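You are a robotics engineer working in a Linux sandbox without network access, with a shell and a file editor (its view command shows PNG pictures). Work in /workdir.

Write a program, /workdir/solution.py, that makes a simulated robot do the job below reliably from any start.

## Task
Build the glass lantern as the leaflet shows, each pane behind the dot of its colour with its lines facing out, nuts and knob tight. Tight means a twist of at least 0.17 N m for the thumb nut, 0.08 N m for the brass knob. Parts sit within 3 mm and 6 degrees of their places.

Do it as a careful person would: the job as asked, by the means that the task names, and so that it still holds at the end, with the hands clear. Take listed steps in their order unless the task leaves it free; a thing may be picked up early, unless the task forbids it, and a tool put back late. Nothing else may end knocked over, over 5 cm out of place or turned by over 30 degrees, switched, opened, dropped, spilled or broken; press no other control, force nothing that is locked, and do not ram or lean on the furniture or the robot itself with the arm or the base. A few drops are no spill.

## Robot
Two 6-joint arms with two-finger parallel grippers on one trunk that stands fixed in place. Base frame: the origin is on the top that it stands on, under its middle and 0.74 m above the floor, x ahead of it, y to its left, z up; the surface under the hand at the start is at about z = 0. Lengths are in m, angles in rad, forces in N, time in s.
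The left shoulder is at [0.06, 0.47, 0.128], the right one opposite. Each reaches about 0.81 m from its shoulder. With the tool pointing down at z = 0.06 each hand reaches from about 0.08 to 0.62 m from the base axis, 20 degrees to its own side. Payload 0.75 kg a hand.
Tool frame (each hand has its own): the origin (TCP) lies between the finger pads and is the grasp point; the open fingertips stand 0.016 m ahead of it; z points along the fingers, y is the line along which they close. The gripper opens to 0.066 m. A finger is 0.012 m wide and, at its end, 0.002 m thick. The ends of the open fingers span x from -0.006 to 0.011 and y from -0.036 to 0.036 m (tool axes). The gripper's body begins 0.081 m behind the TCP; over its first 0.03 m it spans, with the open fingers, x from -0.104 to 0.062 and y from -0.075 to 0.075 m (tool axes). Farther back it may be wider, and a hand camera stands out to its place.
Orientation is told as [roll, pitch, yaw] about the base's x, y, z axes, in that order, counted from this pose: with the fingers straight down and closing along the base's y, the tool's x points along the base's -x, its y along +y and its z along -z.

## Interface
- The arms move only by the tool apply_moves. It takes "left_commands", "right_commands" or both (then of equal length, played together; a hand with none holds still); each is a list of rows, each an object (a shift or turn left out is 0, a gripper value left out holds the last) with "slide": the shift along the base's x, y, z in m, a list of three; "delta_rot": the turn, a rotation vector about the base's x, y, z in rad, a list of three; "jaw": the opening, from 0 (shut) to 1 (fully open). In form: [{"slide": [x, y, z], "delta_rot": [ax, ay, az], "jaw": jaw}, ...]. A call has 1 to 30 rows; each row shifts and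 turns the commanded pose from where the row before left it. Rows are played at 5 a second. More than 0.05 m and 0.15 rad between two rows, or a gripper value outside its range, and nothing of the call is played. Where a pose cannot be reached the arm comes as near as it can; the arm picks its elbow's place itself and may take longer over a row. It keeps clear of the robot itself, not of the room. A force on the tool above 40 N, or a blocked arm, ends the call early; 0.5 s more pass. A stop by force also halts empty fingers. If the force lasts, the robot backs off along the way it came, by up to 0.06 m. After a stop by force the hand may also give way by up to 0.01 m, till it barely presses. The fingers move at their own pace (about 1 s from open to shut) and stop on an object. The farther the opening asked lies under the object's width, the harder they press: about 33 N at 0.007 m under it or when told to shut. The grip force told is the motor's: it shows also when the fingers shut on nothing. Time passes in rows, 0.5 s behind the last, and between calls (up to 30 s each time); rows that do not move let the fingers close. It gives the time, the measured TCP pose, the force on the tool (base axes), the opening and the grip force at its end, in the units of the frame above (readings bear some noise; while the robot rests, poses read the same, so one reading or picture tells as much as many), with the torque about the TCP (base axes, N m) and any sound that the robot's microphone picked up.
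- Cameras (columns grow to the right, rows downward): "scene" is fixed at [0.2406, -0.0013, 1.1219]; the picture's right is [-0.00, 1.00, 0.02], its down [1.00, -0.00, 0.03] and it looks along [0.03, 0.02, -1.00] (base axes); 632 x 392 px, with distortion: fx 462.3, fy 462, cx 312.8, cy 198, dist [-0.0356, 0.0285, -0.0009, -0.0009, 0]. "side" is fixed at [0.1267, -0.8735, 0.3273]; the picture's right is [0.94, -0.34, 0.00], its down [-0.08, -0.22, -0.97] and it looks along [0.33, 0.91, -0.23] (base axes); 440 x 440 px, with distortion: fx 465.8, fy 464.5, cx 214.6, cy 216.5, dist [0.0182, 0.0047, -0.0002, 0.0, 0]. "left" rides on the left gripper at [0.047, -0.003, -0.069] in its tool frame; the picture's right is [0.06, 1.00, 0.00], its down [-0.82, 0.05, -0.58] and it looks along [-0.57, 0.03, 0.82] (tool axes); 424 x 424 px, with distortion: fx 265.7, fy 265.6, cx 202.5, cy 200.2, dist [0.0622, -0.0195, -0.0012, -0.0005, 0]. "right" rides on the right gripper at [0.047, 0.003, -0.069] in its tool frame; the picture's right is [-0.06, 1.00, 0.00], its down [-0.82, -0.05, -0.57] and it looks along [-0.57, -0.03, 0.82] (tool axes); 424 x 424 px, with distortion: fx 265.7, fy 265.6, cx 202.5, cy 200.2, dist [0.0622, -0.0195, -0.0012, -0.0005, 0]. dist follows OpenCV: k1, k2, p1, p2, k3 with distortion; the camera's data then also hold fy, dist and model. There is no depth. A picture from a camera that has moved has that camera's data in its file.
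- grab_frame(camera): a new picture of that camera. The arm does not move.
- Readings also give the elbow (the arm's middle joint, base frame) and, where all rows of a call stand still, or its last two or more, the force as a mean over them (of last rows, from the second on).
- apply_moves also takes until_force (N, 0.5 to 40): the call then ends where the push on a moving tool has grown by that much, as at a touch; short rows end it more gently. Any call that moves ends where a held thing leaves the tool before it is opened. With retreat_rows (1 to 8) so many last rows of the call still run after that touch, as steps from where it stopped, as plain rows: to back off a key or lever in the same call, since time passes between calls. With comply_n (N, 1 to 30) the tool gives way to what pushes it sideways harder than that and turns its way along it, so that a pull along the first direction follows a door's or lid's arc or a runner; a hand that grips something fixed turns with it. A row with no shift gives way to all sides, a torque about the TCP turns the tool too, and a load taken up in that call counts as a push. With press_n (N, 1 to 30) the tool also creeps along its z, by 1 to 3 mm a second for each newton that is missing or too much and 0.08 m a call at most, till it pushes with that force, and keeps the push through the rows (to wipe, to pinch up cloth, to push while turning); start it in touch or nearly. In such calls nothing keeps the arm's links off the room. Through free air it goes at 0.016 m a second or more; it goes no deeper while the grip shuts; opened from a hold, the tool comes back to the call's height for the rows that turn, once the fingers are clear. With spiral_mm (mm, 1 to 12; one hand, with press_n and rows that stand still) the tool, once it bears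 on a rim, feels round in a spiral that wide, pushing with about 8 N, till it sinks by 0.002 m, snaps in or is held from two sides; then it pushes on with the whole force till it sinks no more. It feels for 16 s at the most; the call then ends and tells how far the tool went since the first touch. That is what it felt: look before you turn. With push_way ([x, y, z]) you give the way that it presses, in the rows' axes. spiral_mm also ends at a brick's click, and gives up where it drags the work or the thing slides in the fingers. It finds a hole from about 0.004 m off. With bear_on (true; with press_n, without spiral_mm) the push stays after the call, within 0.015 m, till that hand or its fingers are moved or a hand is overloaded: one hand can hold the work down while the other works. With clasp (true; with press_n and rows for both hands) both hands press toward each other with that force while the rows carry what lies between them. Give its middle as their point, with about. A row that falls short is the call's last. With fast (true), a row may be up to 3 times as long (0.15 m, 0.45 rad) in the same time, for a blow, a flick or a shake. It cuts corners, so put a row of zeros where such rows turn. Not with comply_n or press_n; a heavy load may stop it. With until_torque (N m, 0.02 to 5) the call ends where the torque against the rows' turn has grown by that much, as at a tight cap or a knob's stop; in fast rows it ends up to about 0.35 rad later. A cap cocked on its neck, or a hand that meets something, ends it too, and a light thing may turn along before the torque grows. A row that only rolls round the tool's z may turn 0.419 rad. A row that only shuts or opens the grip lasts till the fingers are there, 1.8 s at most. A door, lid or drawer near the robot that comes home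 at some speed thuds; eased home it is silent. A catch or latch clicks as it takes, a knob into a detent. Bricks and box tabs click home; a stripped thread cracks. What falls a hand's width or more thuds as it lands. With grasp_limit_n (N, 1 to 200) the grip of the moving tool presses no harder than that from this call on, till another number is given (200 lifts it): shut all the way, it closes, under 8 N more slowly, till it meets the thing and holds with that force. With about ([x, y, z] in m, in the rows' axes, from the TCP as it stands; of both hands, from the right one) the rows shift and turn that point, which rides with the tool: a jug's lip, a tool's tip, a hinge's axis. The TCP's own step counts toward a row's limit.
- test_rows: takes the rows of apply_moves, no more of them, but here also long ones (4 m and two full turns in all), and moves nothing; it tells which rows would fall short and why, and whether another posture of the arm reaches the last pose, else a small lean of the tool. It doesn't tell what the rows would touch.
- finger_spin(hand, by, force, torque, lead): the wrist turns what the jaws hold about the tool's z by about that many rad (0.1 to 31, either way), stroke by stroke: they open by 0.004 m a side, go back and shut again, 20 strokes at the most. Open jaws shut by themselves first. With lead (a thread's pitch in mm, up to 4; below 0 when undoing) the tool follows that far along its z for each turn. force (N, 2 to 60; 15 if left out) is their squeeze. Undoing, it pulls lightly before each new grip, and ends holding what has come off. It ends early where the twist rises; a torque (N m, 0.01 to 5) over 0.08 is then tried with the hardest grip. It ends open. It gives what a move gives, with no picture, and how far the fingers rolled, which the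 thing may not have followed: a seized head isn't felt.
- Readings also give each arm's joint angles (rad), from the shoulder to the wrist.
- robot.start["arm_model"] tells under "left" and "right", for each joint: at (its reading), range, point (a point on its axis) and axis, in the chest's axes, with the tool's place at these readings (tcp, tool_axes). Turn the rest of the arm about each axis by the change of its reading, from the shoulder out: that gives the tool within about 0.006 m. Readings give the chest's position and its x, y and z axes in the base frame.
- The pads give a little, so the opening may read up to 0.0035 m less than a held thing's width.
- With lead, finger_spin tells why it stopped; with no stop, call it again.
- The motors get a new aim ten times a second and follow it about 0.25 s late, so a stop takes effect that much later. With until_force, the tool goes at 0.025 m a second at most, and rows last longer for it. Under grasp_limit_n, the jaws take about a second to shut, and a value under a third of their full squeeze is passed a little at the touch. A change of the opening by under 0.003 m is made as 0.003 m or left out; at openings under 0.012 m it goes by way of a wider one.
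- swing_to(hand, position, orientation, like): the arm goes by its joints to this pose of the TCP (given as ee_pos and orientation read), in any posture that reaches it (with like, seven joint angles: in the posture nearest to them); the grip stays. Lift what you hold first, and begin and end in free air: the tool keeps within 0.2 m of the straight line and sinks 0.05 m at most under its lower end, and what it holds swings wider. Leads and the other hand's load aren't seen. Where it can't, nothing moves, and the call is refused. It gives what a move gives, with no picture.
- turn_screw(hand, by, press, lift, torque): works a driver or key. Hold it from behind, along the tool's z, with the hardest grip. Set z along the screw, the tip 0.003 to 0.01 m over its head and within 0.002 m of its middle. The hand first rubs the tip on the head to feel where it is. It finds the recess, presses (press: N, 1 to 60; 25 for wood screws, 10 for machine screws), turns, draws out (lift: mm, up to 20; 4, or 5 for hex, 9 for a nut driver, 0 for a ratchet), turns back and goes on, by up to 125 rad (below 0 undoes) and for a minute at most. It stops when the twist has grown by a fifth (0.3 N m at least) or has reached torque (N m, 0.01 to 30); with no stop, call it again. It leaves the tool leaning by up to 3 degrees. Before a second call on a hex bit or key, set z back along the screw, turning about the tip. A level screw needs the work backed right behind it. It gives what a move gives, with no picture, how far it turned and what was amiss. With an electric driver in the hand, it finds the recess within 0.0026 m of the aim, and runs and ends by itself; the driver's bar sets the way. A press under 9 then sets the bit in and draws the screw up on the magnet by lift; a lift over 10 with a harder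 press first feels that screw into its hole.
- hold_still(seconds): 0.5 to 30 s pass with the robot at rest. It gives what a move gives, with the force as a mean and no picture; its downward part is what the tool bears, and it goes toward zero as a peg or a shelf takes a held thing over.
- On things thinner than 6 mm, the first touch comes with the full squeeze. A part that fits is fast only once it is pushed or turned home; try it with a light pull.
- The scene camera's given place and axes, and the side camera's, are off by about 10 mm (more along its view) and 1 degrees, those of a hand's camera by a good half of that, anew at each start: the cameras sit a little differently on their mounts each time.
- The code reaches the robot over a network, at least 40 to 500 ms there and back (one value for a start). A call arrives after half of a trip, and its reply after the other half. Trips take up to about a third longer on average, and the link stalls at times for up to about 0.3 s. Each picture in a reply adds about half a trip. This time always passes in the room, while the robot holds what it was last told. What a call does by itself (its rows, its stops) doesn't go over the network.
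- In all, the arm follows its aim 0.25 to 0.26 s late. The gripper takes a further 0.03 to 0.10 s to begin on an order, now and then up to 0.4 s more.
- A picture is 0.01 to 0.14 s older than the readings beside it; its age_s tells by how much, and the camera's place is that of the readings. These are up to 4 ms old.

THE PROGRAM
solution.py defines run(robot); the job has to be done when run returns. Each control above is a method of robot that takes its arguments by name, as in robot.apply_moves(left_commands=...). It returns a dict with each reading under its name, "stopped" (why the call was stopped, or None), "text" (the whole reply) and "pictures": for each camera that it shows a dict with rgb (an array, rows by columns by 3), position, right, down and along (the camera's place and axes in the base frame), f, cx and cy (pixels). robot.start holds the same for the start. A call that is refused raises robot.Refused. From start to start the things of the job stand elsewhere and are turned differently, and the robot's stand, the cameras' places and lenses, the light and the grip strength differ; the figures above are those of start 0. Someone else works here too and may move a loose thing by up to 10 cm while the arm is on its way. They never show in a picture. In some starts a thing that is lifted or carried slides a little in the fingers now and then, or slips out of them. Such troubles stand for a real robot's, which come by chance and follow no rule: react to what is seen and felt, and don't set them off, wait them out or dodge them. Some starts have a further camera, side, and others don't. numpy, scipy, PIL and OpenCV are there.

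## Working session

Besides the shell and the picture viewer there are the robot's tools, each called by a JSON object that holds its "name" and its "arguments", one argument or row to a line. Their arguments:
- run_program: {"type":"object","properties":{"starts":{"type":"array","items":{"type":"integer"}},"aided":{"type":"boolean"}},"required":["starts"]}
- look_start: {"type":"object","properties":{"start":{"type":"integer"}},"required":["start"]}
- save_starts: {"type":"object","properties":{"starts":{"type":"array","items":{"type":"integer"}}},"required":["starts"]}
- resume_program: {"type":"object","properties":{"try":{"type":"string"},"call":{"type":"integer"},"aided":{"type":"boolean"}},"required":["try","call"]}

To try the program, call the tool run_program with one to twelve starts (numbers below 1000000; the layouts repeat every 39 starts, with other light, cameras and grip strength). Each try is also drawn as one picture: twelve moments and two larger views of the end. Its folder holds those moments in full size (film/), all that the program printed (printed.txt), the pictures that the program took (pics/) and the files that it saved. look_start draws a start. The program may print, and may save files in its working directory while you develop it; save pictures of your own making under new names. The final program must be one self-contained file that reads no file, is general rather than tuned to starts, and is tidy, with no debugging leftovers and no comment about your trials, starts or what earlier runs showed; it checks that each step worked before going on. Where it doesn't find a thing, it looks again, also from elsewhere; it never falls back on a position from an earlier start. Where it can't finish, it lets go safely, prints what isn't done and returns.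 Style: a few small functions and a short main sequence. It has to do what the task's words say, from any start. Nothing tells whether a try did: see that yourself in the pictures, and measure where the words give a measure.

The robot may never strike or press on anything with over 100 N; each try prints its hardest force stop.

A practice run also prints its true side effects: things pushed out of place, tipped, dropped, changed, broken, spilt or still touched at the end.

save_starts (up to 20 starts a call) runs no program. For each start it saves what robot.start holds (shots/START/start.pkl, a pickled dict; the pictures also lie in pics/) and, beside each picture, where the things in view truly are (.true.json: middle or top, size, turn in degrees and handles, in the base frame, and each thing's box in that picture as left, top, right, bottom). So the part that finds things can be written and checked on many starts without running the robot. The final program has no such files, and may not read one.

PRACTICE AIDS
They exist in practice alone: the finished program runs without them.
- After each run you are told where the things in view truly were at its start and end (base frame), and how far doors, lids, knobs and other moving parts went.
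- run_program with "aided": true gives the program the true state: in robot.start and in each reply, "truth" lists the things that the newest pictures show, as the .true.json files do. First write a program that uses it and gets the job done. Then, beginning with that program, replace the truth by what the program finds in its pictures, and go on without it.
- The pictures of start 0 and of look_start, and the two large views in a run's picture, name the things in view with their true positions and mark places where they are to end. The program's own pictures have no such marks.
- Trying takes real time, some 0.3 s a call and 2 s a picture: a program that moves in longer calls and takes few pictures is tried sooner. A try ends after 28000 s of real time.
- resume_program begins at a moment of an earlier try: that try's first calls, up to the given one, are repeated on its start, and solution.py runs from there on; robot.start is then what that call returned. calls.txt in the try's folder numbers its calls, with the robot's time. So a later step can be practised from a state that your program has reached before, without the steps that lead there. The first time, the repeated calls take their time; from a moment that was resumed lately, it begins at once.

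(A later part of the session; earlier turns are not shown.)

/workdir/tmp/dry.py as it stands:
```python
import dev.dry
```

```bash
cd /workdir && ls && cat dryall.sh && wc -l src/*.py
```

```text
__pycache__
build.sh
dev
dryall.sh
pics
py
runs
shots
solution.py
src
src_026
src_028
src_029
src_030
src_032
src_ctx4
start0
tmp
tools.py
tools_edit.py
export OMP_NUM_THREADS=1 OPENBLAS_NUM_THREADS=1; (./py tmp/dry.py $(seq ${1:-}00 2 ${1:-}38) > tmp/o1.txt 2>&1 &  ./py tmp/dry.py $(seq ${1:-}01 2 ${1:-}38) > tmp/o2.txt 2>&1; wait); cat tmp/o1.txt tmp/o2.txt | sed 's/0 SHIFTED \([a-z]*\) \[[^]]*\] \[[^]]*\]/\1/g; s/missing {} | //; s/ | / /g; s/ rows.*//' > tmp/o3.txt;  grep -v "Tr\|UNR" tmp/o3.txt | tr '\n' ';'; echo; grep "Tr\|UNR" tmp/o3.txt | cut -c1-400 | head -8
  141 src/a_geometry.py
  202 src/b_arm.py
  200 src/c_vision.py
  126 src/d_shapes.py
   65 src/e_calibrate.py
  115 src/f_bench.py
  326 src/g_find.py
  316 src/h_handle.py
  151 src/i_base.py
  446 src/j_build.py
 2088 total
```

```bash
cd /workdir && cat dev/dry.py
```

```text
"""Kinematic dry run with stubbed vision: checks planning and the code paths."""
from dev.lab import *
import json, io, contextlib, time
KIND={'post':('post',.053,np.pi),'pane':('pane',.05,np.pi),'cup':('cup',.016,0),'votive':('candle',.025,0),'top ring':('ring',.004,0),'nut':('nut',.006,0),'cap':('cap',.0222,0),'knob':('knob',.0147,0)}
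def things(n):
    th={}
    for f in glob.glob(f'shots/{n}/pics/000_*.true.json'):
        for t in json.load(open(f))['things']: th[t['name'],tuple(t['centre'])]=t
    return list(th.values())
class Fake:
    Refused=RuntimeError
    def __init__(m,n):
        m.start=pickle.load(open(f'shots/{n}/start.pkl','rb')); m.arms={k:Arm(m,k) for k in ('left','right')}
        m.C={k:a.forward(a.aim) for k,a in m.arms.items()}; m.open=dict(left=.066,right=.066); m.width=.02; m.strokes=0; m.torque=0; m.calls=0; m.rows=0; m.floor=None; m.done=[]
    def reply(m,stopped=None):
        r=dict(stopped=stopped,text='')
        for k,a in m.arms.items():
            T=a.forward(a.q); r.update({k+'_ee_pos':T[:3,3],k+'_orientation':Rotation.from_matrix(T[:3,:3]@DOWN).as_euler('xyz'),k+'_gripper_width':m.open[k],k+'_wrist_torque':[0,0,m.torque],k+'_ft_force':[0,0,0],k+'_finger_force':0})
        return r
    def apply_moves(m,left_commands=None,right_commands=None,until_torque=None,grasp_limit_n=None):
        k='left' if left_commands else 'right'; a=m.arms[k]; rows=left_commands or right_commands; assert len(rows)<=30; m.calls+=1; m.rows+=len(rows)
        for row in rows:
            sl,dr=np.array(row.get('slide',[0,0,0.])),np.array(row.get('delta_rot',[0,0,0.])); assert norm(sl)<=.05 and norm(dr)<=.15
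            if 'jaw' in row: assert 0<=row['jaw']<=1; m.open[k]=row['jaw']*.066 or m.width-.002; m.torque=0
            m.C[k]=pose(m.C[k][:3,3]+sl,rot(dr)@m.C[k][:3,:3]); aim=a.joints(m.C[k])
            if norm(a.wrist(m.C[k]))>.6055 or (aim<JOINT_LOW-.1).any() or (aim>JOINT_HIGH+.1).any(): print('UNREACHABLE',k,aim.round(2),norm(a.wrist(m.C[k])))
            sag,band=friction(a.q); e=aim-sag-a.q; q=a.q+e-np.clip(e,-band,band)
            if m.floor: q[:5]=a.q[:5]
            a.q=q
        if m.floor and len(rows)<7: m.torque+=.03
        return m.reply()
def dry(n):
    stress,n=divmod(n,100); R=Fake(n); th=things(n); O=s._O; srng=np.random.default_rng(n+100*stress)
    def snap(arm):
        class V: pose=arm.tcp@arm.mount; blinds=[]
        R.calls+=1; return V
    def find_base(b):
        if b.base not in b.parts:
            t=[t for t in th if 'base' in t['name']][0]; b.base.pose=upright(np.array(t['centre'])*[1,1,0],np.radians(t['yaw'])-np.pi/2); b.parts.append(b.base)
    def study_base(b):
        b.dots=COLOURS
        for arm,st in itertools.product(b.arms,STUDIES):
            T=study_pose(arm,b.base,*st)
            if arm.reaches(T) and gap(hand(T,OPEN),b.fixtures)>.015: travel(b,arm,T,opening=OPEN)
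    def read_table(b,_):
        if len(b.parts)>1: return
        b.walls=[box((.69,.8),(-1,1),(0,.7))]
        for t in th:
            for w,(kind,h,y) in KIND.items():
                if t['name'].endswith(w) or w=='votive' and w in t['name']: b.parts.append(Part(kind,upright(np.array(t['centre'][:2]+[t['foot_top_z'][0]]),np.radians(t['yaw'])+y),t['name'].split()[0] if kind=='pane' else None))
        rng=np.random.default_rng(n); P=sorted(b.loose('post'),key=lambda p:p.pose[:3,3]@b.loose('post')[0].pose[:3,0])[-3:]
        for p in P: b.parts.append(Part('nut',pose(carry(p.pose,np.array([.057,0,0])))))
        mask=np.zeros(CELLS.shape[:2],bool)
        for p in b.loose('pane'): l=carry(inv(p.pose),CELLS); mask|=(abs(l[...,0])<.044)&(abs(l[...,1])<.025)
        for p in b.loose('post'): l=carry(inv(p.pose),CELLS); mask|=(abs(l[...,0]+.02)<.06)&(abs(l[...,1])<.032)
        for p in b.loose('ring'): l=carry(inv(p.pose),CELLS); mask|=norm(l[...,:2],axis=2)<.1
        b.clutter=CELL*ndimage.distance_transform_edt(~mask)
        for kind in ('cap','knob'):
            while 1:
                p=np.array([rng.uniform(.15,.665),rng.uniform(-.47,-.05),0])
                if b.room(p[None])[0]>(.03 if p[0]>.62 else .07) and norm(p-[.06,-.47,0])<.64: b.parts.append(Part(kind,pose(p))); break
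        print('missing',{k:l.count-len(b.loose(k)) for k,l in LOOKS.items() if k!='base' and l.count!=len(b.loose(k))})
    def close_in(b,arm,part,*a): R.width=part.handling.width; return close0(b,arm,part,*a)
    def roll(*a,**k):
        R.floor=True; r=roll0(*a,**k); return r
    def match(b,v,body):
        p=body.things[0]
        if p.seated: p.pose=locate(b,p.seat)
        return 1.
    def let_go(arm): R.floor=False; return let0(arm)
    s.feel_down=lambda arm,seat:s.sink(arm,(arm.held.pose-seat)[2,3]) or True
    def install(b,seat):
        P=[p for p in b.loose(seat.kind) if p.colour==seat.colour]
        if P and stress and not b.builder.held and seat.name not in R.done:
            R.done.append(seat.name); p=P[0]
            if seat.kind in('nut','knob','cap','candle','cup') and (seat.kind!='nut' or len(P)==1):
                for _ in range(99):
                    q=p.pose[:3,3]*[1,1,0]+heading(srng.uniform(0,7))*srng.uniform(.02,.1)
                    if b.room(q[None],p)[0]>p.radius+.02 and b.nearer_arm(pose(q)).span(q)<.62:
                        T=pose(q)
                        if seat.kind in BRASS and srng.random()<.6: T=upright(q,srng.uniform(0,7))@pose(0.012*Z,rot(Y*np.pi/2))@pose(-0.6*LOOKS[p.kind].top*Z)
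                        b.parts[b.parts.index(p)]=Part(p.kind,T); print('  0 moved',p.kind,T[:3,3],T[2,2]); break
            if srng.random()<.3:
                print('  0 put away'); s.fetch(b,seat); s.hover(b,b.builder); s.free_hands(b); s.put_away(b,b.builder)
        if P: return inst0(b,seat)
        if seat.anchor!='cap' and seat.kind in('ring','cap'): p=Part(seat.kind,locate(b,seat)); p.seated=True; p.seat=seat; b.parts.append(p)
    s.snap,s.find_base,s.study_base,s.read_table,s.Survey,s.close_in,s.roll,s.let_go,s.install=snap,find_base,study_base,read_table,lambda v:None,close_in,roll,let_go,install
    s.refit=lambda b,v,part,*a,**k:(part.pose,1.); s.match=match; s.lines_on=lambda v,T:T[1,1]; s.is_as_known=lambda *a:True
    s.CALLS[0]=0; O['run'](R); print('calls',R.calls,'rows',R.rows)
close0,roll0,let0,inst0=s.close_in,s.roll,s.let_go,s.install
if __name__=='__main__' or True:
    for n in map(int,sys.argv[1:]):
        f=io.StringIO(); t=time.time()
        with contextlib.redirect_stdout(f):
            try: dry(n)
            except Exception: import traceback; traceback.print_exc(file=f,limit=-4)
        open(f'tmp/dry{n}.txt','w').write(f.getvalue())
        print(n,'%.0fs'%(time.time()-t),*[l for l in f.getvalue().splitlines() if not l.startswith(('  0','0 ')) or 'SHIFT' in l],sep=' | ')
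```

```bash
cd /workdir && for n in 101 111 127 129 133; do echo == $n; grep -n "moved\|Tr\|no way" tmp/dry$n.txt | cut -c1-200 | tail -6; done; cat src/h_handle.py
```

```text
== 101
237:Trouble: there is no way to move the knob
256:Trouble: there is no way to move the knob
275:Trouble: there is no way to move the knob
294:Trouble: there is no way to move the knob
313:Trouble: there is no way to move the knob
332:Trouble: there is no way to move the knob
== 111
249:Trouble: there is no way to move the knob
268:Trouble: there is no way to move the knob
287:Trouble: there is no way to move the knob
306:Trouble: there is no way to move the knob
325:Trouble: there is no way to move the knob
344:Trouble: there is no way to move the knob
== 127
241:Trouble: there is no way to move the knob
260:Trouble: there is no way to move the knob
279:Trouble: there is no way to move the knob
298:Trouble: there is no way to move the knob
317:Trouble: there is no way to move the knob
336:Trouble: there is no way to move the knob
== 129
241:Trouble: there is no way to move the knob
260:Trouble: there is no way to move the knob
279:Trouble: there is no way to move the knob
298:Trouble: there is no way to move the knob
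317:Trouble: there is no way to move the knob
336:Trouble: there is no way to move the knob
== 133
253:Trouble: there is no way to move the knob
272:Trouble: there is no way to move the knob
291:Trouble: there is no way to move the knob
310:Trouble: there is no way to move the knob
329:Trouble: there is no way to move the knob
348:Trouble: there is no way to move the knob


# ---------------------------------------------------------------- taking and setting down

# The openings on and clear of a part, the height of the hold on it and its depth beyond the TCP, the grip force,
# the number of equal turns on its seat (0 for a round part) and the play at the mouth of its guide.
Handling = collections.namedtuple("Handling", "width clear height depth force turns play")
HANDLING = {
    "cup": Handling(0.05, 0.056, 0.028, 0.013, 20, 0, 0.001),
    "candle": Handling(0.04, 0.052, 0.042, 0.006, 20, 0, 0.001),
    "post": Handling(0.024, 0.038, 0.092, 0, 26, 1, 0.0008),
    "pane": Handling(0.006, 0.018, 0.091, 0, 26, 1, 0.0005),
    "ring": Handling(0.058, 0.066, 0.014, 0, 33, 6, 0.0008),
    "nut": Handling(0.025, 0.039, 0.008, 0.0125, 33, 0, 0.0008),
    "cap": Handling(0.052, 0.066, 0.027, 0.005, 26, 0, 0.0008),
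    "knob": Handling(0.025, 0.039, 0.017, 0.007, 33, 0, 0.0008),
}
NUT_BY_FACES = Handling(0.012, 0.026, 0.006, 0.011, 33, 0, 0)
Plan = collections.namedtuple("Plan", "cost arm part hold seat")
NO_PLAN = Plan(np.inf, None, None, None, None)


def hold_of(kind, azimuth, lean=0.0, depth=None):
    """The tool's pose in the frame of a part that it grips across the middle."""
    handling = HANDLING[kind]
    return pose(handling.height * Z, tool_axes(azimuth, tipping(azimuth, lean))) @ pose(-(depth or handling.depth) * Z)


def holds(part, straight):
    """The holds by which a part can be taken, each with how awkward it is."""
    kind, handling = part.kind, part.handling
    if handling is NUT_BY_FACES:
        return [(abs(lean) / 2, pose(handling.height * Z, rot(lean * Z) @ rot(np.pi / 2 * Y)) @ upright(-handling.depth * Z, side))
                for lean in np.arange(-3, 4) * 0.25 for side in (np.pi / 2, -np.pi / 2)]
    if part.lying:
        return [(less, hold_of(kind, azimuth, np.cos(azimuth) * (SLANTS[kind] + most - less), 0.011))
                for azimuth, most in ((0, 0.85), (np.pi, 0.72)) for less in (0, 0.15, 0.3)]
    if kind == "ring":
        middle, clearance = (RING_RADIUS + RING_BORE) / 2, max(0, 0.0035 - part.pose[2, 3])
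        return [(0, pose(middle * heading(k * SIXTH) + clearance * Z) @ hold_of(kind, k * SIXTH + side * np.pi / 2))
                for k in range(6) for side in (1, -1)]
    azimuths, drops = ((0, np.pi), (0.006, 0, 0.012)) if kind == "pane" else (np.arange(24) * np.pi / 12, (0,))
    leans, dread = (0,) if straight else np.arange(-4, 5) * 0.12, 1 if handling.turns else 2
    return [(dread * abs(lean) + 2 * max(0, lean - 0.24) + 30 * abs(drop - drops[0]), lifted(hold_of(kind, azimuth, lean), -drop))
            for azimuth, lean, drop in itertools.product(azimuths, leans, drops)]


def turns_on(seat, part, count):
    """A part's pose on a seat in so many turns. One that lay on its side is left so, or slanting, to fall on its foot."""
    slant = np.pi / 2 if part.handling is NUT_BY_FACES else SLANTS[part.kind] if part.lying else 0
    return [seat @ upright(0 * Z, k * 2 * np.pi / count) @ pose(part.radius * np.sin(slant) * Z, rot(Y * slant)) for k in range(count)]


def strain(arm, T, rise, slack=0.02):
    """How hard it is for an arm to bring its tool down to a pose from above, where it may fall short by the slack."""
    top = lifted(T, rise)
    excess = norm(arm.wrist(top)) - WRIST_REACH
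    if excess > slack or not arm.reaches(T) or not arm.reaches(arm.within_reach(top)):
        return np.inf
    twist, bend = np.abs(arm.readings_for(T)[[3, 5]]), arm.readings_for(top)[4]
    if bend > JOINT_HIGH[4]:
        return np.inf
    stretch = 20 * max(0, excess + 0.012) + 100 * max(0, excess - 0.03)
    return stretch + 0.02 * twist.sum() + 2 * max(0, twist[1] - 2.6) + 2 * max(0, bend - 1.95)


def crowding(bench, arm, part, T, opening):
    """How near the hand comes to other things at a pose, and on its way down to it."""
    column = [hand(arm.within_reach(lifted(T, height)), opening) for height in (0, 0.05, 0.1, 0.15)]
    room = gap(sum(column, []), bench.obstacles(part), 0.015)
    points = np.vstack([solid.points for solid in column[0]])
    clutter = bench.from_clutter(points[points[:, 2] < 0.025]).min() if points[:, 2].min() < 0.012 else 1
    return np.inf if room < 0.001 else 40 * (0.015 - room + max(0, 0.015 - clutter))


def remembered(function):
    """Keeps the results of a function of an arm and a pose."""
    known = {}

    def wrapper(arm, T):
        key = arm, (T.round(4) + 0.0).tobytes()
        return known[key] if key in known else known.setdefault(key, function(arm, T))
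    return wrapper


def plan(bench, part, seat, rise, straight=False):
    """The easiest way for one arm to take a part and to set it on a seat, in any of its equal turns."""
    handling, options, best = part.handling, [], NO_PLAN
    seats = turns_on(seat, part, handling.turns or 24)
    strain_there = remembered(lambda arm, T: strain(arm, T, rise, 0.002 if straight else 0.042))
    crowding_here = remembered(lambda arm, T: crowding(bench, arm, part, T, min(OPEN, handling.width + 0.022)))
    crowding_there = remembered(lambda arm, T: crowding(bench, arm, part, T, handling.clear))
    for arm, (awkward, hold) in itertools.product(bench.arms, holds(part, straight)):
        cost = awkward + strain(arm, part.pose @ hold, 0.03)
        if cost < np.inf:
            options += [Plan(cost + strain_there(arm, seat @ hold), arm, part, hold, seat) for seat in seats]
    for way in sorted(options, key=lambda option: option.cost):
        if way.cost >= best.cost:
            break
        cost = way.cost + crowding_here(way.arm, part.pose @ way.hold) + crowding_there(way.arm, way.seat @ way.hold)
        if cost < best.cost:
            best = way._replace(cost=cost)
    return best


def refit(bench, views, part, freedom, frame=None, reach=(0, 0, 0), starts=()):
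    """The pose that fits the views best, of those near the part's own and within reach of the starts."""
    others = solids_of(other for other in bench.parts if other is not part)
    best = fit(views, part, part.pose, freedom, frame, (5, 3, 2, 2), others)[:2]
    if best[1] < 0.8:
        for T in [T for start in starts for T in scan(views, part.shape, start, reach, others, 3)]:
            T, share, _ = fit(views, part, T, freedom, frame, (5, 3, 2, 2), others)
            if share > best[1] + 0.12:
                best = T, share - 0.1
    return best


def see_loose(bench, arm, part, reach=0.004, view=None):
    """Corrects the pose of a part at rest; gives the share of its outline that was found."""
    freedom = [0.003] * 3 + [FIXED, FIXED, 0.1 if part.handling.turns or part.lying else FIXED]
    reach = [reach, reach, min(reach, 0.006 + np.ptp(LOOKS[part.kind].levels))]
    part.pose, share = refit(bench, [view or snap(arm)], part, freedom, pose(part.pose[:3, 3]), reach, [part.pose])
    return share


def is_as_known(view, part):
    """Whether a post's grooves still lie as they were seen, and a pane still has its colour."""
    if part.kind == "post":
        return not groove_turn([(view, part.pose)])
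    return part.kind != "pane" or pane_colours(Survey([view]), [part], COLOURS) == [part.colour]


def in_fingers(arm):
    """The held part as a body, which most easily swings about the line between the pads."""
    part = arm.held
    frame = pose(carry(arm.tcp, part.handling.depth * Z), part.pose[:3, :3] @ rot(Z * bearing(arm.grip[1, :3])))
    turn = {"post": 0.04, "ring": 0.04, "pane": 0.005}.get(part.kind, FIXED)
    return Body([part], frame, [0.0007, 0.0015, 0.0015, 0.025, 0.009, turn])


def see_held(bench, arm, views):
    """Corrects the pose of the part in the fingers, where it may have swung or slid down."""
    (part,), frame, freedom = in_fingers(arm)
    swings = [angle * frame[:3, 0] for angle in np.arange(-6, 7) * (0.12 if part.kind in BRASS else 0.04)]
    swings += [angle * frame[:3, 1] for angle in (-0.05, 0.05) if part.kind == "ring"]
    slide = min(0.014, LOOKS[part.kind].top / 3)
    starts = [turned_about(lifted(part.pose, 0.006 - slide), frame[:3, 3], swing) for swing in swings]
    part.pose, _ = refit(bench, views, part, freedom, frame, [0, 0, slide + 0.003], starts)
    arm.grip = inv(arm.tcp) @ part.pose


def is_holding(arm, part):
    return abs(arm.opening - part.handling.width + 0.0015) < 0.0035


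def close_in(bench, arm, part, hold, heights, see, force):
    """Brings the open fingers round a part, seeing it anew at each of the heights, and shuts them."""
    for attempt, height in enumerate(heights + [0] * 7):
        arm.alight(arm.within_reach(lifted(part.pose @ hold, height)))
        if see(bench, arm, part) < 0.7 * LOOKS[part.kind].share:
            raise Trouble("the %s is no longer where it was seen" % part.kind)
        if norm((part.pose @ hold - arm.tcp)[:3, 3]) < 0.0016 + 0.0003 * attempt:
            break
    else:
        raise Trouble("the fingers do not get round the " + part.kind)
    arm.jaws(0, force)
    if not is_holding(arm, part):
        raise Trouble("the fingers missed the " + part.kind)
    arm.held, arm.grip = part, inv(arm.tcp) @ part.pose
    arm.grip[1, 3] = inv(hold)[1, 3]


def rise(arm, height):
    start = arm.tcp
    arm.go(*[arm.within_reach(lifted(start, share * height)) for share in (0.5, 1)], stride=0.012)


def take(bench, way):
    """Grips a part and lifts it clear."""
    arm, part = way.arm, way.part
    opening = min(OPEN, part.handling.width + 0.022)
    travel(bench, arm, arm.within_reach(lifted(part.pose @ way.hold, 0.05)), opening=opening)
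    view, expected = snap(arm), part.pose
    if see_loose(bench, arm, part, 0.015, view) < 0.75 * LOOKS[part.kind].share or not is_as_known(view, part):
        bench.letdowns.append(expected)
        raise Trouble("the %s is no longer as it was seen" % part.kind)
    close_in(bench, arm, part, way.hold, [0.022], see_loose, part.handling.force)
    part.refuges = refuges(bench, arm, part, part.pose)
    rise(arm, 0.06)


def carrying(arm, seat, height, entry):
    """The tool pose that has the held part over its seat, tipped about the mouth of its guide if out of reach."""
    return arm.within_reach(lifted(seat, height) @ inv(arm.grip), carry(seat, entry * Z))


def offset_of(part, seat):
    """Where a part's origin is in the frame of its seat, and how far it is turned."""
    local = inv(seat) @ part.pose
    turns = part.handling.turns
    return local[:3, 3], wrap(bearing(local[:3, 0]), 2 * np.pi / turns) if turns else 0.0


def sink(arm, depth, stride=0.002):
    """Lowers the tool from where it is, with no sideways correction."""
    start = arm.tcp
    steps = np.linspace(0, depth, 2 + int(abs(depth) / stride))[1:]
    arm.follow([lifted(start, -step) for step in steps], learn=0)


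def let_go(arm):
    part, arm.held = arm.held, None
    arm.jaws(part.handling.clear)


def feel_down(arm, seat):
    """Lowers the held part in steps for as long as it follows; tells whether it got down to the seat's level."""
    heights = [np.inf, (arm.held.pose - seat)[2, 3]]
    while -0.004 < heights[-1] < heights[-2] - 0.004:
        sink(arm, 0.008)
        heights.append((arm.held.pose - seat)[2, 3])
    arm.relax()
    return heights[-1] < 0.006


def set_down(bench, arm, seat):
    """Stands the held part on the table, or in its holder, whose slot it feels for."""
    part = arm.held
    travel(bench, arm, carrying(arm, seat, 0.05, 0))
    for aside in (0, 1, -1, 2, -2, 0, 3, -3, 4, -4):
        see_held(bench, arm, [snap(arm)])
        above = (0.036, 0.026) if part.kind == "pane" else (0.02, 0.008)
        arm.go(*[carrying(arm, seat @ pose(0.001 * aside * Y), height, 0) for height in above], stride=0.005)
        if feel_down(arm, seat):
            break
    else:
        raise Trouble("the %s does not come down" % part.kind)
    let_go(arm)
    rise(arm, 0.045)
    part.lying, part.handling = part.handling is NUT_BY_FACES, HANDLING[part.kind]
    part.pose = pose(part.pose[:3, 3], seat[:3, :3] if part.lying else rot(Z * bearing(part.pose[:3, 0])))
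    if see_loose(bench, arm, part, 0.012) < LOOKS[part.kind].share:
        raise Trouble("the %s did not stay where it was set down" % part.kind)


def free_spots(bench, part, cost_of):
    """Some places on the table with room for a part, apart from each other and the best first."""
    spots, chosen = CELLS[70:320:8, 90:-90:8].reshape(-1, 3), []
    room = bench.room(spots, part) - part.radius
    headroom = np.min([solid.distance(spots + 0.11 * Z) for solid in bench.obstacles(part)], axis=0)
    cost = cost_of(spots) + 10 * (0.05 - room).clip(0) + 3 * (0.12 - headroom).clip(0) + 0.3 * norm(spots - part.pose[:3, 3], axis=1)
    for index in np.argsort(cost):
        if room[index] > 0.015 and all(norm(spots[index] - spot) > 0.035 for spot in chosen):
            chosen.append(spots[index])
    return [pose(spot) for spot in chosen[:16]]


def stretch_of(arm):
    """A cost for places on the table, which grows where the arm must stretch."""
    return lambda spots: 10 * (arm.span(spots) - 0.5).clip(0)


def refuges(bench, arm, part, home):
    """The places where a part in hand may be left, each given once: where it stood, if no peg is there, then free ones."""
    if part.kind in ("pane", "ring") or home[2, 3] < 0.006 and not part.lying:
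        yield home
    if part.kind != "pane":
        yield from free_spots(bench, part, stretch_of(arm))


def put_away(bench, arm):
    """Stands the held part where the hand has room for it."""
    part = arm.held

    def cost_of(seat):
        T = seat @ inv(arm.grip)
        return strain(arm, T, 0.05) + crowding(bench, arm, part, T, part.handling.clear)

    for spot in part.refuges:
        seat = min(turns_on(spot, part, 1 if part.kind == "pane" else 12), key=cost_of)
        if cost_of(seat) < (3 if part.kind == "pane" else 0.8):
            return set_down(bench, arm, seat)
    raise Trouble("there is no place to put the %s down" % part.kind)


def plan_shift(bench, part, cost_of, onward=lambda spot: 0):
    """The way to a free place on the table, weighing what the place costs and what the way on from there would."""
    best = NO_PLAN._replace(part=part)
    for rank, spot in enumerate(free_spots(bench, part, cost_of)):
        way = plan(bench, part, spot, 0.03)
        if way.cost < best.cost:
            best = min(best, way._replace(cost=way.cost + 0.05 * rank + onward(spot)), key=lambda way: way.cost)
        if best.cost < 0.8 + 0.2 * rank:
            break
    return best


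def shift_part(bench, way):
    if not way.arm:
        raise Trouble("there is no way to move the %s" % way.part.kind)
    take(bench, way)
    set_down(bench, way.arm, way.seat)


def stand_up(bench, part):
    """Stands a lying part on its foot. A nut that has rolled against something is first taken away by its faces."""
    cost_of = stretch_of(bench.nearer_arm(part.pose))
    way = plan_shift(bench, part, cost_of)
    if part.kind == "nut":
        part.handling = NUT_BY_FACES
        away = plan_shift(bench, part, cost_of)
        if away.cost + 0.3 < way.cost:
            shift_part(bench, away)
            way = plan_shift(bench, part, cost_of)
        part.handling = HANDLING["nut"]
    shift_part(bench, way)
```

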